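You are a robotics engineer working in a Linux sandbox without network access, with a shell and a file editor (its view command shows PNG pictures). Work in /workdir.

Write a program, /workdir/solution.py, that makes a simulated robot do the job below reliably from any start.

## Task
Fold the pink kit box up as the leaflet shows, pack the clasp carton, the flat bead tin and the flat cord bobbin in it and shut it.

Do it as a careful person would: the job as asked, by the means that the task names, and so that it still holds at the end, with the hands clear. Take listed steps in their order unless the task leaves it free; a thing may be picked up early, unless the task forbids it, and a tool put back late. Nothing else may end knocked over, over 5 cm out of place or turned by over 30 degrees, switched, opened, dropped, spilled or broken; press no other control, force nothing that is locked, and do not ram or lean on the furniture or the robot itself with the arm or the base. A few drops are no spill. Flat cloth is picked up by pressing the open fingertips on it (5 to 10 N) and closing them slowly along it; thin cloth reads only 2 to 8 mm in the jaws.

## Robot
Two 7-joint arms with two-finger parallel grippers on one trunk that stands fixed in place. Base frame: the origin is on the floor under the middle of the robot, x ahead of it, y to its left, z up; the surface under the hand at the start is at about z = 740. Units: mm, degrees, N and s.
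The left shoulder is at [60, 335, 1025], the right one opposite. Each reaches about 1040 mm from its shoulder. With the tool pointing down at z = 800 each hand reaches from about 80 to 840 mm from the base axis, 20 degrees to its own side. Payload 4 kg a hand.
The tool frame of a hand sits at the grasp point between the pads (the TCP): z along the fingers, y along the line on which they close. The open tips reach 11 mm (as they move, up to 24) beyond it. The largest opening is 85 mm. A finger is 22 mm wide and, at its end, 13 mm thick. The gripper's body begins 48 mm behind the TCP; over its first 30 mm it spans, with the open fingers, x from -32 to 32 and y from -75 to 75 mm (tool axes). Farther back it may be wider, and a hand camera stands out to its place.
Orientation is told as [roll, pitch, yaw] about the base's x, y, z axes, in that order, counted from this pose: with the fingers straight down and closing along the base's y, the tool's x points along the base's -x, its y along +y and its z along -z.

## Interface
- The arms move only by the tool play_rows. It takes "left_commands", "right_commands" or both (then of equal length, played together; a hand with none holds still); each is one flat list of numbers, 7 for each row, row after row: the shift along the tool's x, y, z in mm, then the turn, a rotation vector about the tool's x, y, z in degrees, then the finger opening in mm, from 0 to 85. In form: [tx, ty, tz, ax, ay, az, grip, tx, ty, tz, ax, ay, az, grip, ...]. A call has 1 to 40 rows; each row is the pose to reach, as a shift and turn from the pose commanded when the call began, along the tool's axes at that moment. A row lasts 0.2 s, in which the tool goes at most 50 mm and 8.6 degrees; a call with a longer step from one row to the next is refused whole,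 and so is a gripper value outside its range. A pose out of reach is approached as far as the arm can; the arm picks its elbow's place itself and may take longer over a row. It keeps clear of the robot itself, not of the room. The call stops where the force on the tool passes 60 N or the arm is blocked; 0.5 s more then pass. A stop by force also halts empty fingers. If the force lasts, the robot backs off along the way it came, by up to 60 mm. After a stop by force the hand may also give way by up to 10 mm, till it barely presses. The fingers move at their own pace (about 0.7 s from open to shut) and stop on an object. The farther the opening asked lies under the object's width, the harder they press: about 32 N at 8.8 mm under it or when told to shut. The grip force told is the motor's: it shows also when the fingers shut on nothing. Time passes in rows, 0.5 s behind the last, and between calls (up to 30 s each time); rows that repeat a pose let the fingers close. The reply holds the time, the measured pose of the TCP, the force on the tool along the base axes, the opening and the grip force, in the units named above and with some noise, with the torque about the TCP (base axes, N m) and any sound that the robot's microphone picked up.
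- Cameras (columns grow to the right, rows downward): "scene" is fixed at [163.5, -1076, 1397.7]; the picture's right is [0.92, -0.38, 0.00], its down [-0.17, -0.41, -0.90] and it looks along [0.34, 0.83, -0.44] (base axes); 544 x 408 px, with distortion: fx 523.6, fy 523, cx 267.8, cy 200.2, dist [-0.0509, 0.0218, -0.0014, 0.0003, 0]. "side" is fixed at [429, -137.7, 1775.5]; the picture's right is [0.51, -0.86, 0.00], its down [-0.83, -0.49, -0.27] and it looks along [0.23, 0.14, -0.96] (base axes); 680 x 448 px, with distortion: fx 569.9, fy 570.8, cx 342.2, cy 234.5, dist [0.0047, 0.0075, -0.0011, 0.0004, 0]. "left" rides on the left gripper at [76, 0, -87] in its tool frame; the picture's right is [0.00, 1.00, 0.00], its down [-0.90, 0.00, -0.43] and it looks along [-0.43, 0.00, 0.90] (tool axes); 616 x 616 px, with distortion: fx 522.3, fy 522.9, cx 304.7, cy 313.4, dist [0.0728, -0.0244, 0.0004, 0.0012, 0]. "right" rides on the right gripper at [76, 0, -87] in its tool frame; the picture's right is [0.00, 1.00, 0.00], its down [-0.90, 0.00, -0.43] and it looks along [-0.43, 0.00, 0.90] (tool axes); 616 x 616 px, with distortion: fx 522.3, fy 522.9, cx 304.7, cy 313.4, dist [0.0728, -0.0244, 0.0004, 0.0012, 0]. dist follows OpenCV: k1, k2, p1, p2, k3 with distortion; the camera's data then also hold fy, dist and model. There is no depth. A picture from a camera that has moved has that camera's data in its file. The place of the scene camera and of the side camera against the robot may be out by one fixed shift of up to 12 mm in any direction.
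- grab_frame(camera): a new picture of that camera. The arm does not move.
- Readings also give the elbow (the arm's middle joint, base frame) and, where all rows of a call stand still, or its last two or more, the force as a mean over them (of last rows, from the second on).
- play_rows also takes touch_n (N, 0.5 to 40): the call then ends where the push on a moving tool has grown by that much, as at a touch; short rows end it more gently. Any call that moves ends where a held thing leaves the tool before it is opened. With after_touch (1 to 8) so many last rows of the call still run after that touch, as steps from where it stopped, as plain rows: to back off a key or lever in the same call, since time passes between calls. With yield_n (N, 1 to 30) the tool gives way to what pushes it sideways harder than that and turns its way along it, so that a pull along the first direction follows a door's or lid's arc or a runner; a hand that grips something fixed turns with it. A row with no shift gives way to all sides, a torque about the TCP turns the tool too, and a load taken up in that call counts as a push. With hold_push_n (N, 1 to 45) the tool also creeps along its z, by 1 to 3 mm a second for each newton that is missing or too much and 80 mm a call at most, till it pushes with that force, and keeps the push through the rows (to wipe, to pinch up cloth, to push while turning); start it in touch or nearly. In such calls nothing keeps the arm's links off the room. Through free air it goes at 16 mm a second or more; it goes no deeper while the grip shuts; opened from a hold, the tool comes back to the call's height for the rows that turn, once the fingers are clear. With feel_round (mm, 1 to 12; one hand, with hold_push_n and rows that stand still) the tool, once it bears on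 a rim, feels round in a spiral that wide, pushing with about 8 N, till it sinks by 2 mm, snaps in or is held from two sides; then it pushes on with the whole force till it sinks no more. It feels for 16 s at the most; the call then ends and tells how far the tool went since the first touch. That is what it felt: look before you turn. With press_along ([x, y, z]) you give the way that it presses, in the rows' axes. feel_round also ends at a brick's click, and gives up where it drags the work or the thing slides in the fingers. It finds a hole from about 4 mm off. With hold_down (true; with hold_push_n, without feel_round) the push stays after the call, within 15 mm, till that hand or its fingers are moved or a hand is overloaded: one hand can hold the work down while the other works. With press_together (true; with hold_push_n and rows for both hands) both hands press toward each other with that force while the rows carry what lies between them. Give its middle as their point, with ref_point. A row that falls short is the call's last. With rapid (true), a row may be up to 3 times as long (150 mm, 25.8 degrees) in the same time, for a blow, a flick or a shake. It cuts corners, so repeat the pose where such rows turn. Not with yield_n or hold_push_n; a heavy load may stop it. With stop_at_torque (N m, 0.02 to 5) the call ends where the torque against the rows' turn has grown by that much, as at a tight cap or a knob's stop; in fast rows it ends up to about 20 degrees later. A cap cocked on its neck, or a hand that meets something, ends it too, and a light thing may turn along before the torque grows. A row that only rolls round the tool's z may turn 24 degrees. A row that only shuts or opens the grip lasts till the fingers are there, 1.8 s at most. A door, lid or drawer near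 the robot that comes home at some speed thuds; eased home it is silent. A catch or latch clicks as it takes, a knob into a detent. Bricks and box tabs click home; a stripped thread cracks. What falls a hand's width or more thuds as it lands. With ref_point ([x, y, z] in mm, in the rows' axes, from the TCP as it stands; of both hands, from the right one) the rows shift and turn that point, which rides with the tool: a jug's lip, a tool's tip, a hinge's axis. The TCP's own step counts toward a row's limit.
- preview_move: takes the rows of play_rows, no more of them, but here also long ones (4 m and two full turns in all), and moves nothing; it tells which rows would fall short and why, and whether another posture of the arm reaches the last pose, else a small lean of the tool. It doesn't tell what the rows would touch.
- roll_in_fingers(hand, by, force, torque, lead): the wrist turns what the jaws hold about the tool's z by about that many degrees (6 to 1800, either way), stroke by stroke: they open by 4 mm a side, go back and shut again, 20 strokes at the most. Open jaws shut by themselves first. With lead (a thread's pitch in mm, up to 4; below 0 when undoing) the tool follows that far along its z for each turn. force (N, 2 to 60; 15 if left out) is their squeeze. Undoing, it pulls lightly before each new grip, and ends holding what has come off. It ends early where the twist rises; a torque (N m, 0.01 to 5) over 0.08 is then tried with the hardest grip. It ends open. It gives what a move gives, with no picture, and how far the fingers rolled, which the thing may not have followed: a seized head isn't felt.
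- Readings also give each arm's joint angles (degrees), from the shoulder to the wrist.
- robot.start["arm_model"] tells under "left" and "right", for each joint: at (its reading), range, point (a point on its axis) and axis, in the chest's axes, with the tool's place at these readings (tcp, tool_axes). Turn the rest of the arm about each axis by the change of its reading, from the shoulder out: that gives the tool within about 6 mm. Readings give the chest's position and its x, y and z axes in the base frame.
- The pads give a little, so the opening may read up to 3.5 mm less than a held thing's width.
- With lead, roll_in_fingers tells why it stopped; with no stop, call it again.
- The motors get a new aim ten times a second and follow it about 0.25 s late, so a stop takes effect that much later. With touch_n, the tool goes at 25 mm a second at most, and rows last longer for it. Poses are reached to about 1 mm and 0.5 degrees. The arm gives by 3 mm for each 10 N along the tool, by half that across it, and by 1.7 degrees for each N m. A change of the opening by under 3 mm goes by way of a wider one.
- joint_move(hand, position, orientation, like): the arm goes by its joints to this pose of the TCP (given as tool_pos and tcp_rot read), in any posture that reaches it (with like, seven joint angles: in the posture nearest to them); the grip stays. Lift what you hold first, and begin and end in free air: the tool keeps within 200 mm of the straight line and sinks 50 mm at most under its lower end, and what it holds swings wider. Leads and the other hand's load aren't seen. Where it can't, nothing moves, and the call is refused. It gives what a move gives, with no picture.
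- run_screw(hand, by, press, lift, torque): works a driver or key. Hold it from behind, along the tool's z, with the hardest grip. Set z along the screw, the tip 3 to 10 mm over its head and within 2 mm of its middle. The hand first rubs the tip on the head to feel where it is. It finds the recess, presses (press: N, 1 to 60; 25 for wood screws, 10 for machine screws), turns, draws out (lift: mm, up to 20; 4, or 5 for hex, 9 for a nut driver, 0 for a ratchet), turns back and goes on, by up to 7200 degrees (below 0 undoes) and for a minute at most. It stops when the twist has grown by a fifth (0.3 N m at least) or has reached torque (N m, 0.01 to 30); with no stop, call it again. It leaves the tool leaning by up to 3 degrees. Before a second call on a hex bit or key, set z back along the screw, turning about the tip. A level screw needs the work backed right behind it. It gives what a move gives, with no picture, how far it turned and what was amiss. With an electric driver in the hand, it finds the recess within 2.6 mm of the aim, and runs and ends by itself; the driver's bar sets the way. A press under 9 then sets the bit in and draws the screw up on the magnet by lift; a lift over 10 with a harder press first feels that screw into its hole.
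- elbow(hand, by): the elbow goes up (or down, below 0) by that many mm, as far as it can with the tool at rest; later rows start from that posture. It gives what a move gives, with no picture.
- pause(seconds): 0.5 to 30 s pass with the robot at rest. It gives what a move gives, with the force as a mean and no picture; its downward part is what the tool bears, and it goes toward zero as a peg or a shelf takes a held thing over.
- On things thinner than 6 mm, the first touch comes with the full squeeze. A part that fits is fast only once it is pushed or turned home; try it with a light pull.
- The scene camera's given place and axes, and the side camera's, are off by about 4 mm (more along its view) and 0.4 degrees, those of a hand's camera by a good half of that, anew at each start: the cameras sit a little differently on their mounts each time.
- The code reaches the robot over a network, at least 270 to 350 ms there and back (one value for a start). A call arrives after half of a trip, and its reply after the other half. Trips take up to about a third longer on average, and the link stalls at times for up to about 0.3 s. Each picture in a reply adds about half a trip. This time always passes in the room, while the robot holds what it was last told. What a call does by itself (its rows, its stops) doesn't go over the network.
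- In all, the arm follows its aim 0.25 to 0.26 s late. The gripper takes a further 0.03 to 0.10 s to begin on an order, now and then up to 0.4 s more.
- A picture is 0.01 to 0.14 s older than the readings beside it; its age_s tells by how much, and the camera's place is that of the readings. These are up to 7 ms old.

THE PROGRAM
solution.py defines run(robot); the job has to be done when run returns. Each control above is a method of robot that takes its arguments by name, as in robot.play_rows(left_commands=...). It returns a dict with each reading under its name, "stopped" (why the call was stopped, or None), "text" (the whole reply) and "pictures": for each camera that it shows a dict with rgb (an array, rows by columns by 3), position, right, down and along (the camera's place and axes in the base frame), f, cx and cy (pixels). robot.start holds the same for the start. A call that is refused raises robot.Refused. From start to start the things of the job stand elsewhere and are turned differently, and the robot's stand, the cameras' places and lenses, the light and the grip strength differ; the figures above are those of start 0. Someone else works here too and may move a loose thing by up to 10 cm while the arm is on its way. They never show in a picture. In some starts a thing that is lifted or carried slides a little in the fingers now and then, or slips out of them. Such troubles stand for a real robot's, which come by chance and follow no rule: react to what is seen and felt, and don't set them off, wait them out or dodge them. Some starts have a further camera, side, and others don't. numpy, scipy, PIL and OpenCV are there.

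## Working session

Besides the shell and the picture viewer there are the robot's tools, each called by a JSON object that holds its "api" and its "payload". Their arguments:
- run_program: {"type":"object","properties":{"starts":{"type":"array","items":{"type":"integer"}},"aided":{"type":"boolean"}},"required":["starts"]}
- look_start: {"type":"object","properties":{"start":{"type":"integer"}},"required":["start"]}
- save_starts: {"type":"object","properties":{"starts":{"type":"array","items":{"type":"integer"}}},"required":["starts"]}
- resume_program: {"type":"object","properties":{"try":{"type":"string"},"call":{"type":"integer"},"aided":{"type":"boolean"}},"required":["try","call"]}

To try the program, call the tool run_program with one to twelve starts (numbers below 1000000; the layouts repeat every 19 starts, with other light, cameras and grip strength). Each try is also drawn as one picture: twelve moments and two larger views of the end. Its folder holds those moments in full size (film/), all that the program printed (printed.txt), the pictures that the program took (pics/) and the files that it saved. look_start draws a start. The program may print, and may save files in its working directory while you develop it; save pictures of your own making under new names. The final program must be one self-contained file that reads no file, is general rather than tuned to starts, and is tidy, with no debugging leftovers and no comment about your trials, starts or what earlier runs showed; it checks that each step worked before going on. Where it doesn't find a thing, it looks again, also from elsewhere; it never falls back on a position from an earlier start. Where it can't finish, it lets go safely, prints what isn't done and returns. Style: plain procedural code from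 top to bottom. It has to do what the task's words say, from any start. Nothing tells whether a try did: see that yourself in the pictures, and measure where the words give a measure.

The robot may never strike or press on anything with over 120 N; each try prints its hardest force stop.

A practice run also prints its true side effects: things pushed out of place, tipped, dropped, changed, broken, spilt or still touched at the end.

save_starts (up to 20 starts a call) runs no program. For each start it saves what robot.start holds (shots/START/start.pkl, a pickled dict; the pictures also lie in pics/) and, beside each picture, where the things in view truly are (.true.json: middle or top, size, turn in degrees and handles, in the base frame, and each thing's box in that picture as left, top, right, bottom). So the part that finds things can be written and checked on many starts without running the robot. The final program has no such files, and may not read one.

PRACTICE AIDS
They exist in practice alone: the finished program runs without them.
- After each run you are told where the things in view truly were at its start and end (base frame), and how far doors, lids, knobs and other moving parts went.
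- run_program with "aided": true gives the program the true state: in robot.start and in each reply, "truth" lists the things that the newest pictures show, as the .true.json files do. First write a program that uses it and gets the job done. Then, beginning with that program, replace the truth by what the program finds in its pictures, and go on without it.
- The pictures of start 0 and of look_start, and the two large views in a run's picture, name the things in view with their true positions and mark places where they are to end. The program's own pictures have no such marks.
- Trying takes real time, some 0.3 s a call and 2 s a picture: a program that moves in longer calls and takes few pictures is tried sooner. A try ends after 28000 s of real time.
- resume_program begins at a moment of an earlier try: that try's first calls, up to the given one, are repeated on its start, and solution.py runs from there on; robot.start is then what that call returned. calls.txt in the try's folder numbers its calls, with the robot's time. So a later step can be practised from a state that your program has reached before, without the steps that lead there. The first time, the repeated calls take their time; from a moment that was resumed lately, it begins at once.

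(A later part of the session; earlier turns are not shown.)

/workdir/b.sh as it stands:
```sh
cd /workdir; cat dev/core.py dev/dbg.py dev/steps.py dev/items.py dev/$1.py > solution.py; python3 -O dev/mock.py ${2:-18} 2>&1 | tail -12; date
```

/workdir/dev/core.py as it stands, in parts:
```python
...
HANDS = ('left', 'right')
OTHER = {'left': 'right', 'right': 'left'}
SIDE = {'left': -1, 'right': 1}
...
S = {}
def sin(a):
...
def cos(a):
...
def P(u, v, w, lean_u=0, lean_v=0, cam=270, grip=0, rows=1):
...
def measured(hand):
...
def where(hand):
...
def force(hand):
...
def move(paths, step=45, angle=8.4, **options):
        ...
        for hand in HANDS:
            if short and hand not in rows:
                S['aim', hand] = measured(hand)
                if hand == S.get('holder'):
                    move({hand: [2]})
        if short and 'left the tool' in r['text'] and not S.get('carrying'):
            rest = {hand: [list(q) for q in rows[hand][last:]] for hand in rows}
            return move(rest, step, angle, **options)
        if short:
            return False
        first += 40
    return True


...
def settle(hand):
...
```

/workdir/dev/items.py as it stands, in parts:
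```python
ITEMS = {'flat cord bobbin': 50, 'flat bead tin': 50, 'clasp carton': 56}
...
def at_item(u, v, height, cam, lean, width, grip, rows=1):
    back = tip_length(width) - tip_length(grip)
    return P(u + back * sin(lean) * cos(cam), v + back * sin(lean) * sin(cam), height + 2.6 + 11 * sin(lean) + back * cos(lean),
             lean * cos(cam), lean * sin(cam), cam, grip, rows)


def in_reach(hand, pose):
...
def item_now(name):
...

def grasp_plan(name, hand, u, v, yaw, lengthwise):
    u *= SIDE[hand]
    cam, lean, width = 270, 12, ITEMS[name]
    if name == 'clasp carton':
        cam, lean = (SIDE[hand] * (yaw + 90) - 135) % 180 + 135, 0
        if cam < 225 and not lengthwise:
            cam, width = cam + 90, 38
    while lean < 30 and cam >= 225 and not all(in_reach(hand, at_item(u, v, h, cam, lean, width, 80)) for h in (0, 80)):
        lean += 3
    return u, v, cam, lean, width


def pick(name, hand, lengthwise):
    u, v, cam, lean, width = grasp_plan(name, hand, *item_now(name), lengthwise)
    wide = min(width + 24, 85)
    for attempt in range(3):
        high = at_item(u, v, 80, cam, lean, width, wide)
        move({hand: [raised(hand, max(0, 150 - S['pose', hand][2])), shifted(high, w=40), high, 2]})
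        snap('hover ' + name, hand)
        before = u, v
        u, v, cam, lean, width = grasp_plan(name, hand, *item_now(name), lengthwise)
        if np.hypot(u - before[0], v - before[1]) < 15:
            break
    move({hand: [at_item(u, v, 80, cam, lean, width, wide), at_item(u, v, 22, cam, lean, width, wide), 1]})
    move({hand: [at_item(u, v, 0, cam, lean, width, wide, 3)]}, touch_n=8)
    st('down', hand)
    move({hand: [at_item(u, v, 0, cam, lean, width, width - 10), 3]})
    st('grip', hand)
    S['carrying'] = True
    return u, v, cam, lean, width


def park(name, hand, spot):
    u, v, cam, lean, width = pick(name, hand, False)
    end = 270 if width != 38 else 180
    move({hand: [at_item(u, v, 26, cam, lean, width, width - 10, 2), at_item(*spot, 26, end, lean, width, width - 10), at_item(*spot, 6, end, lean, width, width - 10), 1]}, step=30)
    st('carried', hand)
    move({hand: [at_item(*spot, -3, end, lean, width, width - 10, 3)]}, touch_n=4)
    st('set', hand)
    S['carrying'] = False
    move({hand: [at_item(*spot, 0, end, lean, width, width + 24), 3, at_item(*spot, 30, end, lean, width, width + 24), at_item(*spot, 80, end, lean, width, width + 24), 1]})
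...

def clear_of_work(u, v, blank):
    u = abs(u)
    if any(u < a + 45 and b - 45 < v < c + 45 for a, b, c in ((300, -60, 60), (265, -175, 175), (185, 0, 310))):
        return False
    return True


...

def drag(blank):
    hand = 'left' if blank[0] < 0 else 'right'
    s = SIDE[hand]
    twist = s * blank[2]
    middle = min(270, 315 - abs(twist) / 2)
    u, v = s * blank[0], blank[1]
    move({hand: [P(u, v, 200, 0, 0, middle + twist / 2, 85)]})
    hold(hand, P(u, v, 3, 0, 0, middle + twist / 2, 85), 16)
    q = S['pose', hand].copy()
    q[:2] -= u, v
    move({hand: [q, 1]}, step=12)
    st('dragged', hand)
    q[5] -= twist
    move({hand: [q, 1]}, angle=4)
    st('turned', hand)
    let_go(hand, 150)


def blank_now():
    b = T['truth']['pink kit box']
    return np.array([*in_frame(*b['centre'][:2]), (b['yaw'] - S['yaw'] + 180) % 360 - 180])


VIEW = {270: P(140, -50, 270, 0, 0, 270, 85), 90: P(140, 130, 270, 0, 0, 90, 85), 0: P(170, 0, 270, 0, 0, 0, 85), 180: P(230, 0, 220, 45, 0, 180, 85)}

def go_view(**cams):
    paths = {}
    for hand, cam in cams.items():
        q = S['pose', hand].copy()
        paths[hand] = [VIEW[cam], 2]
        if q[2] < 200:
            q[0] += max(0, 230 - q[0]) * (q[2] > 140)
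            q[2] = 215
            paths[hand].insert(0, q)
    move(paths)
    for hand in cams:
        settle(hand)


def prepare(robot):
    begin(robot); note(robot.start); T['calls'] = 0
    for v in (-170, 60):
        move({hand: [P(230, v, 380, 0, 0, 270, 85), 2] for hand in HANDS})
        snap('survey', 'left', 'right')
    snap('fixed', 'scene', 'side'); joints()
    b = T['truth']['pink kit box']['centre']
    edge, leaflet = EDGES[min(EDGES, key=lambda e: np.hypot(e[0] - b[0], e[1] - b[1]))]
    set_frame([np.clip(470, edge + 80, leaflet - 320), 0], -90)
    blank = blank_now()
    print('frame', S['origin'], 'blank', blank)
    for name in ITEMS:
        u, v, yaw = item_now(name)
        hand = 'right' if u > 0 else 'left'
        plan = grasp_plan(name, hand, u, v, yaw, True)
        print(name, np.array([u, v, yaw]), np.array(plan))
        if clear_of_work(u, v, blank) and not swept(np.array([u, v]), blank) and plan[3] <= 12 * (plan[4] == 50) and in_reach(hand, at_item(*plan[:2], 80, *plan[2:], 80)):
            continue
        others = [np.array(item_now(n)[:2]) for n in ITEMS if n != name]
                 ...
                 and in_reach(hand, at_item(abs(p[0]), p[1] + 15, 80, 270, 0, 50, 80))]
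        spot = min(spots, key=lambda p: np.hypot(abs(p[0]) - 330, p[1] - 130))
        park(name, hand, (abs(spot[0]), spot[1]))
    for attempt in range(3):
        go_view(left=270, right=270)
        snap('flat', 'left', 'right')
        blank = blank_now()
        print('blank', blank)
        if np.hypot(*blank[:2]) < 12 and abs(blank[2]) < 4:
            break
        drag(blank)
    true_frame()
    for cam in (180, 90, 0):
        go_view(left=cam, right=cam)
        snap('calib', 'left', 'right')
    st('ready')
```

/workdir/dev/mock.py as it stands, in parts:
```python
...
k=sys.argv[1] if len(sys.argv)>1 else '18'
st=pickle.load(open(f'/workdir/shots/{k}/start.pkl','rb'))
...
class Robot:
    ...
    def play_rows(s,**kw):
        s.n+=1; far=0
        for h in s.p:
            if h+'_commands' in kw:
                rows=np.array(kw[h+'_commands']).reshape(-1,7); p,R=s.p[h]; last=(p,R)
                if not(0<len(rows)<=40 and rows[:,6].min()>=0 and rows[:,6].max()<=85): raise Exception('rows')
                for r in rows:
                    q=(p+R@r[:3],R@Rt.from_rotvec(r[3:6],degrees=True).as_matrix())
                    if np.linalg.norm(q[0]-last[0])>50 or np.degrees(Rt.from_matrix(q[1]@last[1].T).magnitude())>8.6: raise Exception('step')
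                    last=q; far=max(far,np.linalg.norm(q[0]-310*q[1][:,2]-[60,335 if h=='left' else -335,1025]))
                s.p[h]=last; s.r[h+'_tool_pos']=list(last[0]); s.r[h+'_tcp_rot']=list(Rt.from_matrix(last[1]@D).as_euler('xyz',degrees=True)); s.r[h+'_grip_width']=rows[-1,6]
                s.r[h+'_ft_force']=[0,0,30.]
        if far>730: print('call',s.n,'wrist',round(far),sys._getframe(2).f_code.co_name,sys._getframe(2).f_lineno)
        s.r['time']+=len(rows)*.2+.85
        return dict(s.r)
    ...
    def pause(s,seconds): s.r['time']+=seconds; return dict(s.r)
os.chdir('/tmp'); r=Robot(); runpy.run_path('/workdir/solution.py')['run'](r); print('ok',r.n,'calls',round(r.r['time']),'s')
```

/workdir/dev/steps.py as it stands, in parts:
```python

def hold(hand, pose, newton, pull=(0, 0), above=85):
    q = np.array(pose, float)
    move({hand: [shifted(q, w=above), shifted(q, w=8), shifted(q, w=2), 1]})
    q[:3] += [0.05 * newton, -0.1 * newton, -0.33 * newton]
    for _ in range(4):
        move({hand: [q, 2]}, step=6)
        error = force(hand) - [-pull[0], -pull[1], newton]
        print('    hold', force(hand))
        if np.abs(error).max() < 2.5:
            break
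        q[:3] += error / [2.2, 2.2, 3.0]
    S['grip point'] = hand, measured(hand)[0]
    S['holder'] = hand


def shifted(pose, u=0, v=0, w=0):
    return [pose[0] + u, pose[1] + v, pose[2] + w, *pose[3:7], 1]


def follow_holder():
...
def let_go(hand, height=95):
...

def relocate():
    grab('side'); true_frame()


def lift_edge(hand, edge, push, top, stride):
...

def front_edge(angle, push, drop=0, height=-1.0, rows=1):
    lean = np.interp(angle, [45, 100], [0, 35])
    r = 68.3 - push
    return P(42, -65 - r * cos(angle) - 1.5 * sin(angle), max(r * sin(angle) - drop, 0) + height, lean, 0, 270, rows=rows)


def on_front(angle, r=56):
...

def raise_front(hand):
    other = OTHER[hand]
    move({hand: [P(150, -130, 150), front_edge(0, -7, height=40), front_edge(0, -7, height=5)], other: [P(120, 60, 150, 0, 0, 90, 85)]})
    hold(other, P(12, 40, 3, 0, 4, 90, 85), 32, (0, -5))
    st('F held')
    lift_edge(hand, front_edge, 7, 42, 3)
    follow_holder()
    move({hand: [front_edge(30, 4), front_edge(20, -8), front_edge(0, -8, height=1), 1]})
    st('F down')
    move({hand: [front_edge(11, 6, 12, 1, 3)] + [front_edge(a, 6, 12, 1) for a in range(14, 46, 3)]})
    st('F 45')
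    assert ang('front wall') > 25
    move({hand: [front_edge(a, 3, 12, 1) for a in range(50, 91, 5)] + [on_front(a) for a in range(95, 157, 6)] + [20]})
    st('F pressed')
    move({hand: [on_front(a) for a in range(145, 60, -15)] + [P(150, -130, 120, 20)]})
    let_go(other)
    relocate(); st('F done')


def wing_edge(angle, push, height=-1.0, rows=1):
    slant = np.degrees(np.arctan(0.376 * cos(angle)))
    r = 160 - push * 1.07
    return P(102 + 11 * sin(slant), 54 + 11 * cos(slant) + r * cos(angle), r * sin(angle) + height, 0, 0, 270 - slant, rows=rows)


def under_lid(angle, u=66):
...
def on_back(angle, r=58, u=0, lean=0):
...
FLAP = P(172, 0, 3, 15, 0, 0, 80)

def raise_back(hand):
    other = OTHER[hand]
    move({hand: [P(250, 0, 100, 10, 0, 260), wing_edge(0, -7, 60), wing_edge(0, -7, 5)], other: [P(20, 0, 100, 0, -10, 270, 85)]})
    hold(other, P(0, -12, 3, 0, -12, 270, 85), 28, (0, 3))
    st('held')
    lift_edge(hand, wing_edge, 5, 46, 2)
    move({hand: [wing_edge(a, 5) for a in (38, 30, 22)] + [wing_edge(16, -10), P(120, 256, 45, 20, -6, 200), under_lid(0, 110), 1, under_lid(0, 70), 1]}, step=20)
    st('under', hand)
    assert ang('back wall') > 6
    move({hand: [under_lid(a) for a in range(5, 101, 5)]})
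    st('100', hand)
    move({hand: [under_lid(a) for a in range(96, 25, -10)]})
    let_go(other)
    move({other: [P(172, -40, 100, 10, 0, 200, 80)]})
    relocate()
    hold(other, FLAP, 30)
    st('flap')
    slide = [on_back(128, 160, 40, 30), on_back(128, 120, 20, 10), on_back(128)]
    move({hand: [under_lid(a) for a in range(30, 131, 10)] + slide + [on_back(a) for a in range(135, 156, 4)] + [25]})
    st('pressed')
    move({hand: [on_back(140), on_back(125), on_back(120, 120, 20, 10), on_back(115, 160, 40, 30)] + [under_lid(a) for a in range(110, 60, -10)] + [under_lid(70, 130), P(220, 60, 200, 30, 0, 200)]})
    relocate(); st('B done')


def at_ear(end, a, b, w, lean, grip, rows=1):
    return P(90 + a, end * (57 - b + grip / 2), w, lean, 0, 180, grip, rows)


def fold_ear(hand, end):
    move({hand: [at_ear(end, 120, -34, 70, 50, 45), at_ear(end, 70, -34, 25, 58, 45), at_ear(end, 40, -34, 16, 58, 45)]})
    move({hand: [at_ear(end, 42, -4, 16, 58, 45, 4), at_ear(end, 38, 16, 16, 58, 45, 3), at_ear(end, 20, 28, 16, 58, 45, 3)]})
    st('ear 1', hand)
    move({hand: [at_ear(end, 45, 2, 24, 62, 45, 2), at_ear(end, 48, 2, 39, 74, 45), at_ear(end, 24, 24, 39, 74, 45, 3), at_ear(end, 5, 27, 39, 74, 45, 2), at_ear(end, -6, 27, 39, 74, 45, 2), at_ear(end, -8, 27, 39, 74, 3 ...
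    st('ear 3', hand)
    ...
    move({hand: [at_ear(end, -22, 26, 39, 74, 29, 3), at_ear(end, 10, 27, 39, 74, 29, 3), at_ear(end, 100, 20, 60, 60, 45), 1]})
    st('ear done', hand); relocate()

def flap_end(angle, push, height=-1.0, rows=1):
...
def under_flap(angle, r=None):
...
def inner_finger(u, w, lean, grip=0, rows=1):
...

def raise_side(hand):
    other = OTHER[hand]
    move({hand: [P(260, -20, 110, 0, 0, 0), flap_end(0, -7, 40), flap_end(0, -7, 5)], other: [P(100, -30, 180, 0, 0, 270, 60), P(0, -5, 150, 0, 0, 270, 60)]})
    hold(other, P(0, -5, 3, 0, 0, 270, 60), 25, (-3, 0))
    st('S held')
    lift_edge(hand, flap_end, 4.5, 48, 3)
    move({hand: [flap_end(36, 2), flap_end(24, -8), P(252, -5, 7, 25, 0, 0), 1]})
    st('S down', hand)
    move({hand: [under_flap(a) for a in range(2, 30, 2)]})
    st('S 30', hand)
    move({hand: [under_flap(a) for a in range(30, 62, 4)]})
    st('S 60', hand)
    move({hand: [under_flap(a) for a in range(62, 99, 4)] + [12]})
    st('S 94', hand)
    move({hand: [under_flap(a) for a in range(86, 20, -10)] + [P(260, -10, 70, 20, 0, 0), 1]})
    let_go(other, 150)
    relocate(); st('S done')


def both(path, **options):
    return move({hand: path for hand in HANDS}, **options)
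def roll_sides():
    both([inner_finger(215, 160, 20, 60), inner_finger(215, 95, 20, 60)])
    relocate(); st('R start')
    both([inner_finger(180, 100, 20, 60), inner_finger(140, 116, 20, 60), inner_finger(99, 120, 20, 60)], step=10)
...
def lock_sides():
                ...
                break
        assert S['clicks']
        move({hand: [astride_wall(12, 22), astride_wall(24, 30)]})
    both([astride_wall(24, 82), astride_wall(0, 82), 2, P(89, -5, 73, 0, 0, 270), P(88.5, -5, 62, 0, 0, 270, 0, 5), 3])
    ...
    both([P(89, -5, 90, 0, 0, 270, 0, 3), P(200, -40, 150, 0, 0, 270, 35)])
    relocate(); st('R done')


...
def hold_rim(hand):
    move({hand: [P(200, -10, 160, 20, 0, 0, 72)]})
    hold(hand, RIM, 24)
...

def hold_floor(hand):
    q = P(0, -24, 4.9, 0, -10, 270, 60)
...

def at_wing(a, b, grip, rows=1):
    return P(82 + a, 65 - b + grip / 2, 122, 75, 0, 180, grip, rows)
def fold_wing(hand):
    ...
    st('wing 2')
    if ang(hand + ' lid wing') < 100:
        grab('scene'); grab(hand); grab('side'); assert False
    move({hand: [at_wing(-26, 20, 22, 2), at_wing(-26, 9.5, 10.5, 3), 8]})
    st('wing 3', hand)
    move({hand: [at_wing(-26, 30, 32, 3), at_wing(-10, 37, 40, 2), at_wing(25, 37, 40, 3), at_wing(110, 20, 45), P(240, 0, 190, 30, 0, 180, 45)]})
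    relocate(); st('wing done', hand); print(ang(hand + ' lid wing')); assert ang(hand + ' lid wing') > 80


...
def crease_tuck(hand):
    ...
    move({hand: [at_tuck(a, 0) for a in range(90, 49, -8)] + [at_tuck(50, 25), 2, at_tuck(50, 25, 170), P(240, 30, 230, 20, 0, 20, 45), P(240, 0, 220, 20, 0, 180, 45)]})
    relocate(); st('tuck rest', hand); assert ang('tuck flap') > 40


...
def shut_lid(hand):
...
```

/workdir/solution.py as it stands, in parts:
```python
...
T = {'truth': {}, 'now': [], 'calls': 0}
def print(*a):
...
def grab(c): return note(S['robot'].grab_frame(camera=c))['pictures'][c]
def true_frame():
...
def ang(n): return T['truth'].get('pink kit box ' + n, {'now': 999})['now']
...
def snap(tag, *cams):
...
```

```bash
cd /workdir
python3 - <<'E'
s=open('dev/core.py').read()
s=s.replace('''        if short:
            return False
''','''        if short and 'touch_n' not in options and 'left the tool' not in r['text']:
            raise Blocked(r['stopped'] or 'a pose was out of reach')
        if short:
            return False
''')
s=s.replace('''S = {}
''','''S = {}


class Blocked(Exception):
    pass
''')
open('dev/core.py','w').write(s)

s=open('dev/steps_041.py').read()
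def cut(a,b,new):
    global s
    i=s.index(a); j=s.index(b,i) if b else len(s); s=s[:i]+new+s[j:]
cut('def hold(','def shifted','''def ready(cam, grip=0):
    return P(230, -20, 200, 0, 0, cam, grip)


def hold(hand, pose, newton, pull=(0, 0), above=85, feel=False):
    q = np.array(pose, float)
    if feel:
        move({hand: [shifted(q, w=above), 1]})
        move({hand: [shifted(q, w=-4)]}, touch_n=5)
        q[2] = max(q[2], where(hand)[2])
    else:
        move({hand: [shifted(q, w=above), shifted(q, w=8), shifted(q, w=2), 1]})
    q[:3] += [0.05 * newton, -0.1 * newton, -0.33 * newton]
    for _ in range(4):
        move({hand: [q, 2]}, step=6)
        error = force(hand) - [-pull[0], -pull[1], newton]
        print('    hold', force(hand))
        if np.abs(error).max() < 2.5:
            break
        q[:3] += error / [2.2, 2.2, 3.0]
    S['grip point'] = hand, measured(hand)[0]
    S['holder'] = hand
    if force(hand)[2] < 0.6 * newton:
        raise Blocked('the holding hand found nothing to press on')


''')
cut('def relocate','def front_edge','''def lift_edge(hand, edge, newton, top, stride):
    for extra in (0, -2, 3):
        low = -1.0
        move({hand: [edge(0, -5, height=low, rows=2), 2]})
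        low += np.clip(force(hand)[2] / 2.2 - where(hand)[2] - 0.8, -3, 3)
        st('  tip', hand)
        push, felt = -1.0, 0
        while felt < 3.5:
            push += 3
            if push > 12:
                raise Blocked('the edge of the card was not felt')
            move({hand: [edge(0, push, height=low, rows=2), 2]})
            felt = np.hypot(*force(hand)[:2])
            st('  feel %.1f' % push, hand)
        push += (newton + extra - felt) / 2.2
        move({hand: [edge(0, push, height=low, rows=2), 1]})
        st('  push %.1f' % push, hand)
        move({hand: [edge(a, push, height=low if a < 7 else -1) for a in range(stride, top + 1, stride)]})
        st('lift1', hand)
        if np.linalg.norm(force(hand)) > 2.5:
            return push
        move({hand: [edge(top, -15), edge(0, -15, height=40), edge(0, -7, height=5)]})
    raise Blocked('the edge of the card slid off the finger')


''')
cut('def raise_front','def wing_edge','''def raise_front(hand):
    other = OTHER[hand]
    move({hand: [ready(270), P(150, -130, 150), front_edge(0, -9, height=70), front_edge(0, -8, height=5)],
          other: [ready(90, 85), P(120, 60, 150, 0, 0, 90, 85)]})
    hold(other, P(12, 40, 3, 0, 4, 90, 85), 32, (0, -5))
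    st('F held')
    if S['fold']['front'] < 12:
        push = lift_edge(hand, front_edge, 15, 42, 3)
        follow_holder()
        move({hand: [front_edge(30, push - 3), front_edge(20, -8)]})
    move({hand: [front_edge(0, -8, height=1), 1, front_edge(11, 6, 12, 1, 3)] + [front_edge(a, 6, 12, 1) for a in range(14, 46, 3)]})
    st('F 45')
    move({hand: [front_edge(a, 3, 12, 1) for a in range(50, 91, 5)] + [on_front(a) for a in range(95, 157, 6)] + [20]})
    st('F pressed')
    move({hand: [on_front(a) for a in range(145, 60, -15)] + [P(150, -130, 120, 20)]})
    let_go(other, 150)


''')
cut('def raise_back','def at_ear','''def lift_back(hand):
    other = OTHER[hand]
    move({hand: [ready(260), P(230, 200, 150, 0, 0, 260)], other: [ready(270, 85), P(20, -20, 160, 0, -10, 270, 85)]})
    hold(other, P(0, -12, 3, 0, -12, 270, 85), 28, (0, 3))
    st('held')
    if S['fold']['back'] < 10:
        move({hand: [wing_edge(0, -7, 60), wing_edge(0, -7, 5)]})
        push = lift_edge(hand, wing_edge, 8, 46, 2)
        move({hand: [wing_edge(a, push) for a in (38, 30, 22)] + [wing_edge(16, -10), P(120, 256, 45, 20, -6, 200)]}, step=20)
    else:
        move({hand: [P(180, 256, 60, 30, -6, 200), under_lid(0, 160)]})
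    move({hand: [under_lid(0, 110), 1, under_lid(0, 70), 1]}, step=20)
    st('under', hand)
    move({hand: [under_lid(a) for a in range(5, 101, 5)]})
    st('100', hand)
    move({hand: [under_lid(a) for a in range(96, 25, -10)] + [under_lid(26, 180), P(230, 180, 180, 40, 0, 180)]})
    let_go(other, 150)


def crease_back(hand):
    other = OTHER[hand]
    move({hand: [ready(180), P(230, 180, 180, 40, 0, 180), under_lid(20, 180)], other: [ready(0, 80)]})
    hold(other, FLAP, 30)
    st('flap')
    slide = [on_back(128, 160, 40, 30), on_back(128, 120, 20, 10), on_back(128)]
    move({hand: [under_lid(a) for a in range(20, 131, 10)] + slide + [on_back(a) for a in range(135, 156, 4)] + [25]})
    st('pressed')
    move({hand: [on_back(140), on_back(125), on_back(120, 120, 20, 10), on_back(115, 160, 40, 30)]
          + [under_lid(a) for a in range(110, 60, -10)] + [under_lid(70, 130), P(220, 60, 200, 30, 0, 200)]})
    let_go(other)


''')
s=s.replace('''    move({hand: [at_ear(end, 120, -34, 70, 50, 45), at_ear''','''    move({hand: [P(250, end * 80, 170, 45, 0, 180, 45), at_ear(end, 120, -34, 70, 50, 45), at_ear''')
s=s.replace("st('ear done', hand); relocate()","st('ear done', hand)")
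cut('def raise_side','def both','''def raise_side(hand):
    other = OTHER[hand]
    move({hand: [ready(0), P(260, -20, 130, 0, 0, 0), flap_end(0, -9, 70), flap_end(0, -7, 5)],
          other: [ready(270, 60), P(100, -30, 180, 0, 0, 270, 60), P(0, -5, 150, 0, 0, 270, 60)]})
    hold(other, P(0, -5, 3, 0, 0, 270, 60), 25, (-3, 0))
    st('S held')
    if S['fold']['outer', hand] < 8:
        push = lift_edge(hand, flap_end, 9, 48, 3)
        move({hand: [flap_end(36, push - 2.5), flap_end(24, -8)]})
    move({hand: [P(252, -5, 7, 25, 0, 0), 1] + [under_flap(a) for a in range(2, 30, 2)]})
    st('S 30', hand)
    move({hand: [under_flap(a) for a in range(30, 99, 4)] + [12]})
    st('S 94', hand)
    move({hand: [under_flap(a) for a in range(86, 20, -10)] + [P(260, -10, 70, 20, 0, 0), P(260, -20, 170, 0, 0, 0)]})
    let_go(other, 150)
    move({other: [P(120, -40, 200, 0, 0, 270, 60)]})


''')
s=s.replace('''    both([inner_finger(215, 160, 20, 60), inner_finger(215, 95, 20, 60)])
    relocate(); st('R start')''','''    both([ready(270, 60), inner_finger(215, 160, 20, 60), inner_finger(215, 95, 20, 60)])
    st('R start')''')
s=s.replace("        assert S['clicks']\n","        S['locked', hand] = S['clicks'] > 0\n")
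s=s.replace("    relocate(); st('R done')\n","")
s=s.replace("move({hand: [P(200, -10, 160, 20, 0, 0, 72)]})","move({hand: [ready(0, 72), P(200, -10, 160, 20, 0, 0, 72)]})")
cut('def hold_floor','def at_wing','''FLOOR = P(0, -24, 4.9, 0, -10, 270, 72)


def hold_floor(hand):
    move({hand: [ready(270, 72), P(180, -70, 170, 0, -10, 270, 72), shifted(FLOOR, v=-26, w=150), shifted(FLOOR, v=-14, w=85)]})
    hold(hand, FLOOR, 25, above=40, feel=True)
    st('floor', hand)


def leave_floor(hand):
    let_go(hand, 30)
    move({hand: [shifted(FLOOR, v=-14, w=85), shifted(FLOOR, v=-26, w=150), P(220, -60, 170, 0, -10, 270, 72)]})


''')
cut("    if ang(hand + ' lid wing') < 100","    move({hand: [at_wing(-26, 20","")
s=s.replace("""    relocate(); st('wing done', hand); print(ang(hand + ' lid wing')); assert ang(hand + ' lid wing') > 80\n""","")
s=s.replace("""    relocate(); st('tuck rest', hand); assert ang('tuck flap') > 40\n""","")
s=s.replace("    grab('scene')\n","")
open('dev/steps.py','w').write(s)

s=open('dev/items.py').read()
s=s.replace("11 * sin(lean) +","11 * abs(sin(lean)) +")
cut('def grasp_plan','def clear_of_work','''def grasp_plan(name, hand, u, v, yaw, lengthwise):
    u *= SIDE[hand]
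    cam, lean, width, way = 270, 12, ITEMS[name], 1
    if name == 'clasp carton':
        cam, lean = (SIDE[hand] * (yaw + 90) - 90) % 180 + 90, 0
        if not lengthwise and 135 < cam < 225:
            cam, width = cam % 180 + 90, 38
        way = 1 if cam > 180 else -1
    while abs(lean) < 30 and not all(in_reach(hand, at_item(u, v, h, cam, lean, width, 80)) for h in (0, 80)):
        lean += 3 * way
    return u, v, cam, lean, width


def holding(hand, width):
    return abs(S['reply'][hand + '_grip_width'] - width + 1) < 5 and S['reply'][hand + '_gripper_force'] > 8


def pick(name, hand, lengthwise):
    u, v, cam, lean, width = grasp_plan(name, hand, *item_now(name), lengthwise)
    move({hand: [ready(cam, 80)]})
    for attempt in range(6):
        high = at_item(u, v, 80, cam, lean, width, 80)
        move({hand: [high, 2]})
        snap('hover ' + name, hand)
        before = u, v, cam
        u, v, cam, lean, width = grasp_plan(name, hand, *item_now(name), lengthwise)
        if np.hypot(u - before[0], v - before[1]) > 25 or abs(cam - before[2]) > 30:
            continue
        at = lambda height, grip, rows=1: at_item(u, v, height, cam, lean, width, grip, rows)
        move({hand: [at(80, width + 24), at(24, width + 24), 1]})
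        if move({hand: [at(0, width + 24, 3)]}, touch_n=8):
            move({hand: [at(0, width - 10), 3]})
            st('grip %.0f' % S['reply'][hand + '_gripper_force'], hand)
            if holding(hand, width):
                S['carrying'] = True
                return u, v, cam, lean, width
        move({hand: [at(2, width + 24), 3, at(40, width + 24)]})
    raise Blocked('the ' + name + ' could not be gripped')


def set_down(hand, u, v, floor, cam, lean, width, gap):
    move({hand: [at_item(u, v, floor - 3, cam, lean, width, width - 10, 3)]}, touch_n=4)
    st('set', hand)
    S['carrying'] = False
    height = max(floor, where(hand)[2] - at_item(u, v, 0, cam, lean, width, width)[2]) + 0.5
    move({hand: [at_item(u, v, height, cam, lean, width, width + gap), 3, at_item(u, v, height + 22, cam, lean, width, width + gap, 2)]})


def park(name, hand, spot):
    u, v, cam, lean, width = pick(name, hand, False)
    end = 180 if width == 38 else cam if name == 'clasp carton' else 270
    at = lambda u, v, height, cam: at_item(u, v, height, cam, lean, width, width - 10)
    move({hand: [at(u, v, 26, cam), at(*spot, 26, end), at(*spot, 8, end), 1]}, step=30)
    st('carried', hand)
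    set_down(hand, *spot, 0, end, lean, width, 24)
    move({hand: [at_item(*spot, 80, end, lean, width, 80), 1]})
    snap('parked ' + name, hand); print(name, np.array(item_now(name)), spot)


def pack(name, hand, first):
    u, v, cam, lean, width = pick(name, hand, True)
    flat = name == 'clasp carton'
    slant, spot, entry = (0, (0, -24), -27) if flat else (12, (17, 24), 10)
    at = lambda u, v, height, cam=270, lean=slant, grip=width - 10: at_item(u, v, height, cam, lean, width, grip)
    move({hand: [at(u, v, 30, cam, lean), at(u, v, 50, cam, lean), at(260, -10, 60), at(200, -10, 92), at(spot[0], entry, 92), 1]}, step=30)
    st('over box', hand)
    move({hand: [at(spot[0], entry, 7)]}, touch_n=5)
    st('in box', hand)
    move({hand: [at(*spot, 7)]}, touch_n=3)
    set_down(hand, *spot, 3, 270, slant, width, 10)
    if first:
        finger = lambda u, w: P(u, spot[1], w, 0, -12, 270)
        move({hand: [P(10, spot[1] - 3, 36, 0, -12, 270, width + 10), finger(-22, 34), 2, finger(-22, 9), 1]})
        move({hand: [finger(19, 9)]}, touch_n=8)
        st('shoved', hand)
        move({hand: [finger(12, 12), finger(10, 40)]})
    q = S['pose', hand]
    move({hand: [P(q[0], entry - 4 * (not flat), 100, 0, -slant, 270, q[6]), P(60, -40, 160, 0, 0, 270, q[6])]})


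''')
cut('def drag','def blank_now','''def drag(blank):
    hand = 'right' if blank[2] > 0 else 'left'
    s = SIDE[hand]
    twist = abs(blank[2])
    on_wall = lambda shift, a, w: P(s * shift[0] + 128 * cos(a), shift[1] + 128 * sin(a), w, 0, 0, a + (180 if twist < 90 else 0), 78)
    move({hand: [on_wall(blank[:2], twist, 200)], OTHER[hand]: [P(350, -20, 250, 0, 0, 270, 85)]})
    pose = on_wall(blank[:2], twist, 3)
    hold(hand, pose, 16)
    offset = np.append(S['pose', hand] - pose[:7], 0)
    end = -blank[:2] * min(0.3, 0.04 + 5 / max(np.hypot(*blank[:2]), 1))
    move({hand: [on_wall(end, twist, 3) + offset]}, step=12)
    st('dragged', hand)
    move({hand: [on_wall(end, a, 3) + offset for a in np.linspace(twist, -1, int(twist / 3) + 2)] + [1]})
    st('turned', hand)
    let_go(hand, 150)


''')
cut('def go_view','def prepare','''def go_view(**cams):
    paths = {}
    for hand, cam in cams.items():
        q = S['pose', hand].copy()
        paths[hand] = [VIEW[cam], 2]
        if q[2] < 200:
            q[2] = 200
            q[3:5] /= 2
            paths[hand].insert(0, q)
            if q[0] < 100:
                paths[hand].insert(1, P(170, -30, 240, 0, 0, q[5], q[6]))
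    move(paths)
    for hand in cams:
        settle(hand)


NAMES = {'front': 'front wall', 'back': 'back wall', 'lid': 'lid', 'tuck': 'tuck flap'}
for h in HANDS:
    NAMES.update({('outer', h): h + ' outer wall', ('top', h): h + ' wall top', ('inner', h): h + ' inner wall', ('wing', h): h + ' lid wing',
                  ('ear', h, -1): h + ' front ear', ('ear', h, 1): h + ' back ear'})


def look(tag, hands=HANDS, cams=(270, 180, 0)):
    for cam in cams:
        go_view(**{h: cam for h in hands})
        snap(tag, *hands, *(['side'] if cam == cams[0] else []))
    true_frame()
    S['fold'] = {k: ang(n) for k, n in NAMES.items()}
    print('LOOK', tag, '#%d' % T['calls'], 't%.0f' % S['reply']['time'], S['origin'][:2], S['yaw'], ' '.join('%s=%.0f' % (''.join(w[0] for w in n.split()), ang(n)) for n in NAMES.values() if abs(ang(n)) > 3))


''')
s=s.replace("if np.hypot(*blank[:2]) < 12 and","if np.hypot(*blank[:2]) < 15 and")
cut("    true_frame()\n    for cam in (180, 90, 0)",None,'''    true_frame()
    look('calib', cams=(180, 90, 0))
''')
open('dev/items.py','w').write(s)
E
cat > dev/e11.py <<'E'


def stage(tag, done, act, tries=3, **kw):
    for attempt in range(tries):
        if done():
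            return
        act()
        look(tag, **kw)
    if not done():
        raise Blocked(tag)


def run(robot):
    prepare(robot)
    f = lambda *k: S['fold'][k if len(k) > 1 else k[0]]
    stage('F', lambda: f('front') > 78, lambda: raise_front('left'))
    stage('B1', lambda: f('back') > 35, lambda: lift_back('left'))
    stage('B2', lambda: f('back') > 78, lambda: crease_back('left'))
    for hand in HANDS:
        move({OTHER[hand]: [ready(0, 80)]})
        hold(OTHER[hand], FLAP, 30)
        for end in (-1, 1):
            stage('ear', lambda: f('ear', hand, end) > 70, lambda: fold_ear(hand, end), hands=(hand,), cams=(270, 0, 180))
        let_go(OTHER[hand])
        look('ears')
    for hand in HANDS[::-1]:
        stage('side', lambda: f('outer', hand) > 40, lambda: raise_side(hand))
    roll_sides()
    look('roll')
    if not (S['locked', 'left'] and S['locked', 'right']):
        return
    for name in ITEMS:
        hand = 'right' if item_now(name)[0] > 0 else 'left'
        pack(name, hand, name == 'flat cord bobbin')
        look('packed ' + name, cams=(270, 0)); print(*[np.array(item_now(n)) for n in ITEMS])
    hold_floor('left')
    crease_tuck('right')
    look('tuck', hands=('right',), cams=(180,))
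    fold_wing('right')
    leave_floor('left')
    look('wing')
    hold_floor('right')
    fold_wing('left')
    leave_floor('right')
    look('wings')
    hold_rim('right')
    shut_lid('left')
    let_go('right', 60)
    look('shut')
    print(*[np.array(item_now(n)) for n in ITEMS])
E
python3 - <<'E'
s=open('/workdir/dev/mock.py').read()
s=s.replace("s.r[h+'_ft_force']=[0,0,30.]","s.r[h+'_ft_force']=[0,4,30.]; s.r[h+'_gripper_force']=30; s.r['text']='click'; s.r[h+'_grip_width']=rows[-1,6]+10*(rows[-1,6] in (40,46,28))")
s=s.replace("runpy.run_path('/workdir/solution.py')['run'](r)","src=open('/workdir/solution.py').read().replace('    for attempt in range(tries):','    act(); look(tag, **kw); return\\n    for attempt in range(tries):'); g={}; exec(compile(src,'sol','exec'),g); g['run'](r)")
open('/workdir/dev/mock.py','w').write(s)
E
sh b.sh e11 18; sh b.sh e11 9;  sh b.sh e11 8
```

```text
ok 309 calls 979 s
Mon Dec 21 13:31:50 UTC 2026
call 120 wrist 774 fold_ear 369
call 121 wrist 779 fold_ear 371
call 123 wrist 761 fold_ear 375
call 124 wrist 746 go_view 692
call 240 wrist 734 pick 582
call 241 wrist 734 pick 589
call 244 wrist 731 pack 624
call 283 wrist 831 fold_wing 484
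call 284 wrist 796 fold_wing 485
call 287 wrist 788 fold_wing 491
call 299 wrist 733 shut_lid 518
ok 314 calls 998 s
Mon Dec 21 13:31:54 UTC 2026
call 52 wrist 745 go_view 692
call 53 wrist 734 go_view 692
call 135 wrist 732 fold_ear 368
call 255 wrist 763 fold_wing 484
call 256 wrist 730 fold_wing 485
ok 304 calls 968 s
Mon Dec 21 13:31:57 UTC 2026
```

{"api": "run_program", "payload": {"starts": [21,28,34], "aided": true}}

```text
start 21: the program crashed; ended at 727 s after 287 calls; force stops 0; side effects: none; picture: runs/043_start21/film.png
truly, at the start (base frame, mm): pink kit box middle [406.0, 30.0, 741.0], turned -127.0 degrees; clasp carton middle [641.0, -303.0, 748.0], turned -119.0 degrees; pink kit box inside top [409.0, 28.0, 743.0], turned -127.0 degrees; flat bead tin middle [475.0, -295.0, 748.0], turned 73.0 degrees; flat cord bobbin middle [518.0, 296.0, 748.0], turned -6.0 degrees; pink kit box left wall top middle [507.0, 162.0, 741.0], turned to 0.0 degrees (shut 90.0, open 0.0); pink kit box left outer wall middle [484.0, 132.0, 741.0], turned to -0.0 degrees (shut 90.0, open 0.0); pink kit box left inner wall middle [530.0, 191.0, 741.0], turned to 0.0 degrees (shut 90.0, open 0.0); pink kit box left back ear middle [545.0, 68.0, 741.0], turned to 0.0 degrees (shut 90.0, open 0.0); pink kit box right lid wing middle [480.0, -162.0, 741.0], turned to 0.0 degrees (shut 90.0, open 0.0); pink kit box left front ear middle [406.0, 174.0, 741.0], turned to -0.0 degrees (shut 90.0, open 0.0); pink kit box left lid wing middle [611.0, 9.0, 741.0], turned to 0.0 degrees (shut 90.0, open 0.0); pink kit box back wall middle [477.0, -24.0, 741.0], turned to -0.0 degrees (shut 90.0, open 0.0); pink kit box right back ear middle [406.0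, -113.0, 741.0], turned to 0.0 degrees (shut 90.0, open 0.0); pink kit box tuck flap middle [612.0, -127.0, 741.0], turned to -0.0 degrees (shut 90.0, open 0.0); pink kit box front wall middle [336.0, 84.0, 741.0], turned to 0.0 degrees (shut 90.0, open 0.0)
truly, at the end (base frame, mm): pink kit box middle [315.0, -22.0, 798.0], turned -92.0 degrees; clasp carton middle [641.0, -303.0, 748.0], turned -119.0 degrees; pink kit box inside top [317.0, -23.0, 794.0], turned -92.0 degrees; flat bead tin middle [546.0, -329.0, 748.0], turned 73.0 degrees; flat cord bobbin middle [544.0, 330.0, 748.0], turned -6.0 degrees; pink kit box right front ear middle [340.0, -112.0, 842.0], turned to 89.4 degrees (shut 90.0, open 0.0); pink kit box left front ear middle [347.0, 69.0, 834.0], turned to 87.7 degrees (shut 90.0, open 0.0); pink kit box right wall top middle [380.0, -114.0, 815.0], turned to 80.5 degrees (shut 90.0, open 0.0); pink kit box left inner wall middle [388.0, 62.0, 808.0], turned to 80.5 degrees (shut 90.0, open 0.0); pink kit box right outer wall middle [345.0, -117.0, 809.0], turned to 89.5 degrees (shut 90.0, open 0.0); pink kit box right inner wall middle [347.0, -110.0, 809.0], turned to 98.9 degrees (shut 90.0, open 0.0); pink kit box left wall top middle [385.0, 96.0, 806.0], turned to 31.2 degrees (shut 90.0, open 0.0); pink kit box left outer wall middle [350.0, 84.0, 799.0], turned to 66.4 degrees (shut 90.0, open 0.0); pink kit box front wall middle [337.0, -20.0, 861.0], turned to 84.4 degrees (shut 90.0, open 0.0); pink kit box right back ear middle [353.0, -115.0, 776.0], turned to 89.3 degrees (shut 90.0, open 0.0); pink kit box left back ear middle [360.0, 66.0, 768.0], turned to 87.9 degrees (shut 90.0, open 0.0)
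truly, parts that move: pink kit box left wall top turns from 90 (shut) to 0 (open) degrees: 0 at the start, -1 to 60.6 on the way, 31.2 at the end; pink kit box left outer wall turns from 90 (shut) to 0 (open) degrees: -0 at the start, -1 to 90.4 on the way, 66.4 at the end; pink kit box left inner wall turns from 90 (shut) to 0 (open) degrees: 0 at the start, -0.1 to 134.4 on the way, 80.5 at the end; pink kit box left back ear turns from 90 (shut) to 0 (open) degrees: 0 at the start, -26.8 to 162.3 on the way, 87.9 at the end; pink kit box right lid wing turns from 90 (shut) to 0 (open) degrees: 0 at the start, 0 to 0 on the way, 0 at the end; pink kit box left front ear turns from 90 (shut) to 0 (open) degrees: -0 at the start, -32.6 to 162.6 on the way, 87.7 at the end; pink kit box left lid wing turns from 90 (shut) to 0 (open) degrees: 0 at the start, 0 to 8 on the way, 0.7 at the end; pink kit box back wall turns from 90 (shut) to 0 (open) degrees: -0 at the start, -0 to 147.7 on the way, 85.1 at the end
Traceback (most recent call last):
  File "solution.py", line 773, in run
    roll_sides()
    ~~~~~~~~~~^^
  File "solution.py", line 431, in roll_sides
    lock_sides()
    ~~~~~~~~~~^^
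  File "solution.py", line 453, in lock_sides
    both([P(89, -5, 90, 0, 0, 270, 0, 3), P(200, -40, 150, 0, 0, 270, 35)])
    ~~~~^^^^^^^^^^^^^^^^^^^^^^^^^^^^^^^^^^^^^^^^^^^^^^^^^^^^^^^^^^^^^^^^^^^
  File "solution.py", line 413, in both
    return move({hand: path for hand in HANDS}, **options)
  File "solution.py", line 152, in move
    raise Blocked(r['stopped'] or 'a pose was out of reach')
<run_path>.Blocked: stopped in row 6 (left hand): the arm was blocked (hand on something outside); the commanded pose is now the measured one

start 28: the program crashed; ended at 187 s after 90 calls; force stops 0; side effects: kit mailer is still touched; picture: runs/043_start28/film.png
truly, at the start (base frame, mm): pink kit box middle [585.0, 52.0, 741.0], turned -110.0 degrees; clasp carton middle [801.0, -266.0, 748.0], turned 17.0 degrees; pink kit box inside top [589.0, 50.0, 743.0], turned -110.0 degrees; flat bead tin middle [632.0, -271.0, 748.0], turned -167.0 degrees; flat cord bobbin middle [802.0, 279.0, 748.0], turned -94.0 degrees; pink kit box left front ear middle [543.0, 188.0, 741.0], turned to -0.0 degrees (shut 90.0, open 0.0); pink kit box front wall middle [503.0, 82.0, 741.0], turned to 0.0 degrees (shut 90.0, open 0.0); pink kit box left outer wall middle [629.0, 172.0, 741.0], turned to -0.0 degrees (shut 90.0, open 0.0); pink kit box left wall top middle [642.0, 207.0, 741.0], turned to 0.0 degrees (shut 90.0, open 0.0); pink kit box left inner wall middle [655.0, 242.0, 741.0], turned to 0.0 degrees (shut 90.0, open 0.0); pink kit box right inner wall middle [516.0, -139.0, 741.0], turned to 0.0 degrees (shut 90.0, open 0.0); pink kit box right wall top middle [529.0, -104.0, 741.0], turned to 0.0 degrees (shut 90.0, open 0.0); pink kit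 box left back ear middle [706.0, 129.0, 741.0], turned to 0.0 degrees (shut 90.0, open 0.0); pink kit box right front ear middle [465.0, -26.0, 741.0], turned to -0.0 degrees (shut 90.0, open 0.0); pink kit box back wall middle [669.0, 21.0, 741.0], turned to -0.0 degrees (shut 90.0, open 0.0); pink kit box right outer wall middle [542.0, -69.0, 741.0], turned to -0.0 degrees (shut 90.0, open 0.0)
truly, at the end (base frame, mm): pink kit box middle [525.0, -2.0, 741.0], turned -92.0 degrees; clasp carton middle [570.0, -392.0, 748.0], turned 90.0 degrees; pink kit box inside top [529.0, -3.0, 743.0], turned -92.0 degrees; flat bead tin middle [651.0, -330.0, 748.0], turned -167.0 degrees; flat cord bobbin middle [802.0, 279.0, 748.0], turned -94.0 degrees; pink kit box front wall middle [468.0, 0.0, 776.0], turned to 84.6 degrees (shut 90.0, open 0.0); pink kit box back wall middle [613.0, -6.0, 742.0], turned to 0.0 degrees (shut 90.0, open 0.0); pink kit box left lid wing middle [704.0, 97.0, 742.0], turned to 0.1 degrees (shut 90.0, open 0.0); pink kit box left front ear middle [467.0, 113.0, 774.0], turned to -13.8 degrees (shut 90.0, open 0.0); pink kit box right front ear middle [457.0, -113.0, 774.0], turned to -13.8 degrees (shut 90.0, open 0.0); pink kit box left outer wall middle [530.0, 125.0, 741.0], turned to 0.0 degrees (shut 90.0, open 0.0); pink kit box right outer wall middle [519.0, -130.0, 742.0], turned to 0.1 degrees (shut 90.0, open 0.0); pink kit box left back ear middle [617.0, 108.0, 742.0], turned to 0.2 degrees (shut 90.0, open 0.0); pink kit box right back ear middle [607.0, -120.0, 742.0], turned to 0.1 degrees (shut 90.0, open 0.0); pink kit box left wall top middle [532.0, 163.0, 742.0], turned to 1.0 degrees (shut 90.0, open 0.0); pink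 kit box tuck flap middle [783.0, -14.0, 742.0], turned to 0.0 degrees (shut 90.0, open 0.0)
truly, parts that move: pink kit box left front ear turns from 90 (shut) to 0 (open) degrees: -0 at the start, -32.2 to 0.2 on the way, -13.8 at the end; pink kit box front wall turns from 90 (shut) to 0 (open) degrees: 0 at the start, -0.7 to 148.3 on the way, 84.6 at the end; pink kit box left outer wall turns from 90 (shut) to 0 (open) degrees: -0 at the start, -0 to 0.1 on the way, 0 at the end; pink kit box left wall top turns from 90 (shut) to 0 (open) degrees: 0 at the start, 0 to 1.1 on the way, 1 at the end; pink kit box left inner wall turns from 90 (shut) to 0 (open) degrees: 0 at the start, 0 to 0.2 on the way, 0.1 at the end; pink kit box right inner wall turns from 90 (shut) to 0 (open) degrees: 0 at the start, 0 to 0 on the way, 0 at the end; pink kit box right wall top turns from 90 (shut) to 0 (open) degrees: 0 at the start, 0 to 0 on the way, 0 at the end; pink kit box left back ear turns from 90 (shut) to 0 (open) degrees: 0 at the start, 0 to 0.2 on the way, 0.2 at the end
Traceback (most recent call last):
  File "solution.py", line 762, in run
    stage('B1', lambda: f('back') > 35, lambda: lift_back('left'))
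    ~~~~~^^^^^^^^^^^^^^^^^^^^^^^^^^^^^^^^^^^^^^^^^^^^^^^^^^^^^^^^^
  File "solution.py", line 752, in stage
    act()
    ~~~^^
  File "solution.py", line 762, in <lambda>
    stage('B1', lambda: f('back') > 35, lambda: lift_back('left'))
                                                ~~~~~~~~~^^^^^^^^
  File "solution.py", line 337, in lift_back
    move({hand: [wing_edge(0, -7, 60), wing_edge(0, -7, 5)]})
    ~~~~^^^^^^^^^^^^^^^^^^^^^^^^^^^^^^^^^^^^^^^^^^^^^^^^^^^^^
  File "solution.py", line 152, in move
    raise Blocked(r['stopped'] or 'a pose was out of reach')
<run_path>.Blocked: a pose was out of reach

start 34: the program crashed; ended at 38 s after 23 calls; force stops 0; side effects: none; picture: runs/043_start34/film.png
truly, at the start (base frame, mm): pink kit box middle [546.0, -5.0, 741.0], turned 55.0 degrees; clasp carton middle [707.0, -230.0, 748.0], turned 85.0 degrees; pink kit box inside top [543.0, -3.0, 743.0], turned 55.0 degrees; flat bead tin middle [702.0, -77.0, 748.0], turned -75.0 degrees; flat cord bobbin middle [671.0, 327.0, 748.0], turned 160.0 degrees; pink kit box right lid wing middle [465.0, 184.0, 741.0], turned to 0.0 degrees (shut 90.0, open 0.0); pink kit box right back ear middle [541.0, 138.0, 741.0], turned to 0.0 degrees (shut 90.0, open 0.0); pink kit box right outer wall middle [620.0, 99.0, 741.0], turned to -0.0 degrees (shut 90.0, open 0.0); pink kit box lid middle [403.0, 96.0, 741.0], turned to -0.0 degrees (shut 90.0, open 0.0); pink kit box right wall top middle [642.0, 130.0, 741.0], turned to 0.0 degrees (shut 90.0, open 0.0); pink kit box back wall middle [473.0, 46.0, 741.0], turned to -0.0 degrees (shut 90.0, open 0.0); pink kit box right inner wall middle [663.0, 160.0, 741.0], turned to 0.0 degrees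 (shut 90.0, open 0.0); pink kit box tuck flap middle [335.0, 144.0, 741.0], turned to -0.0 degrees (shut 90.0, open 0.0); pink kit box left front ear middle [551.0, -149.0, 741.0], turned to -0.0 degrees (shut 90.0, open 0.0); pink kit box left inner wall middle [428.0, -171.0, 741.0], turned to 0.0 degrees (shut 90.0, open 0.0); pink kit box left wall top middle [450.0, -141.0, 741.0], turned to 0.0 degrees (shut 90.0, open 0.0)
truly, at the end (base frame, mm): pink kit box middle [546.0, -5.0, 741.0], turned 55.0 degrees; clasp carton middle [707.0, -230.0, 748.0], turned 85.0 degrees; pink kit box inside top [543.0, -3.0, 743.0], turned 55.0 degrees; flat bead tin middle [601.0, -330.0, 748.0], turned -75.0 degrees; flat cord bobbin middle [671.0, 327.0, 748.0], turned 160.0 degrees; pink kit box right outer wall middle [620.0, 99.0, 741.0], turned to -0.0 degrees (shut 90.0, open 0.0); pink kit box right wall top middle [642.0, 130.0, 741.0], turned to 0.0 degrees (shut 90.0, open 0.0); pink kit box right inner wall middle [663.0, 160.0, 741.0], turned to 0.0 degrees (shut 90.0, open 0.0); pink kit box right back ear middle [541.0, 138.0, 741.0], turned to 0.0 degrees (shut 90.0, open 0.0); pink kit box right front ear middle [683.0, 37.0, 741.0], turned to -0.0 degrees (shut 90.0, open 0.0); pink kit box back wall middle [473.0, 46.0, 741.0], turned to -0.0 degrees (shut 90.0, open 0.0); pink kit box front wall middle [618.0, -56.0, 741.0], turned to 0.0 degrees (shut 90.0, open 0.0); pink kit box right lid wing middle [465.0, 184.0, 741.0], turned to 0.0 degrees (shut 90.0, open 0.0); pink kit box lid middle [403.0, 96.0, 741.0], turned to -0.0 degrees (shut 90.0, open 0.0); pink kit box left outer wall middle [472.0, -110.0, 741.0], turned to -0.0 degrees (shut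 90.0, open 0.0); pink kit box left back ear middle [409.0, -48.0, 741.0], turned to 0.0 degrees (shut 90.0, open 0.0)
truly, parts that move: pink kit box right lid wing turns from 90 (shut) to 0 (open) degrees: 0 at the start, 0 to 0 on the way, 0 at the end; pink kit box right back ear turns from 90 (shut) to 0 (open) degrees: 0 at the start, 0 to 0 on the way, 0 at the end; pink kit box right outer wall turns from 90 (shut) to 0 (open) degrees: -0 at the start, -0 to -0 on the way, -0 at the end; pink kit box lid turns from 90 (shut) to 0 (open) degrees: -0 at the start, -0 to -0 on the way, -0 at the end; pink kit box right wall top turns from 90 (shut) to 0 (open) degrees: 0 at the start, 0 to 0 on the way, 0 at the end; pink kit box back wall turns from 90 (shut) to 0 (open) degrees: -0 at the start, -0 to -0 on the way, -0 at the end; pink kit box right inner wall turns from 90 (shut) to 0 (open) degrees: 0 at the start, 0 to 0 on the way, 0 at the end; pink kit box tuck flap turns from 90 (shut) to 0 (open) degrees: -0 at the start, -0 to -0 on the way, -0 at the end
Traceback (most recent call last):
  File "solution.py", line 759, in run
    prepare(robot)
    ~~~~~~~^^^^^^^
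  File "solution.py", line 743, in prepare
    drag(blank)
    ~~~~^^^^^^^
  File "solution.py", line 661, in drag
    move({hand: [on_wall(blank[:2], twist, 200)], OTHER[hand]: [P(350, -20, 250, 0, 0, 270, 85)]})
    ~~~~^^^^^^^^^^^^^^^^^^^^^^^^^^^^^^^^^^^^^^^^^^^^^^^^^^^^^^^^^^^^^^^^^^^^^^^^^^^^^^^^^^^^^^^^^^
  File "solution.py", line 152, in move
    raise Blocked(r['stopped'] or 'a pose was out of reach')
<run_path>.Blocked: a pose was out of reach
```

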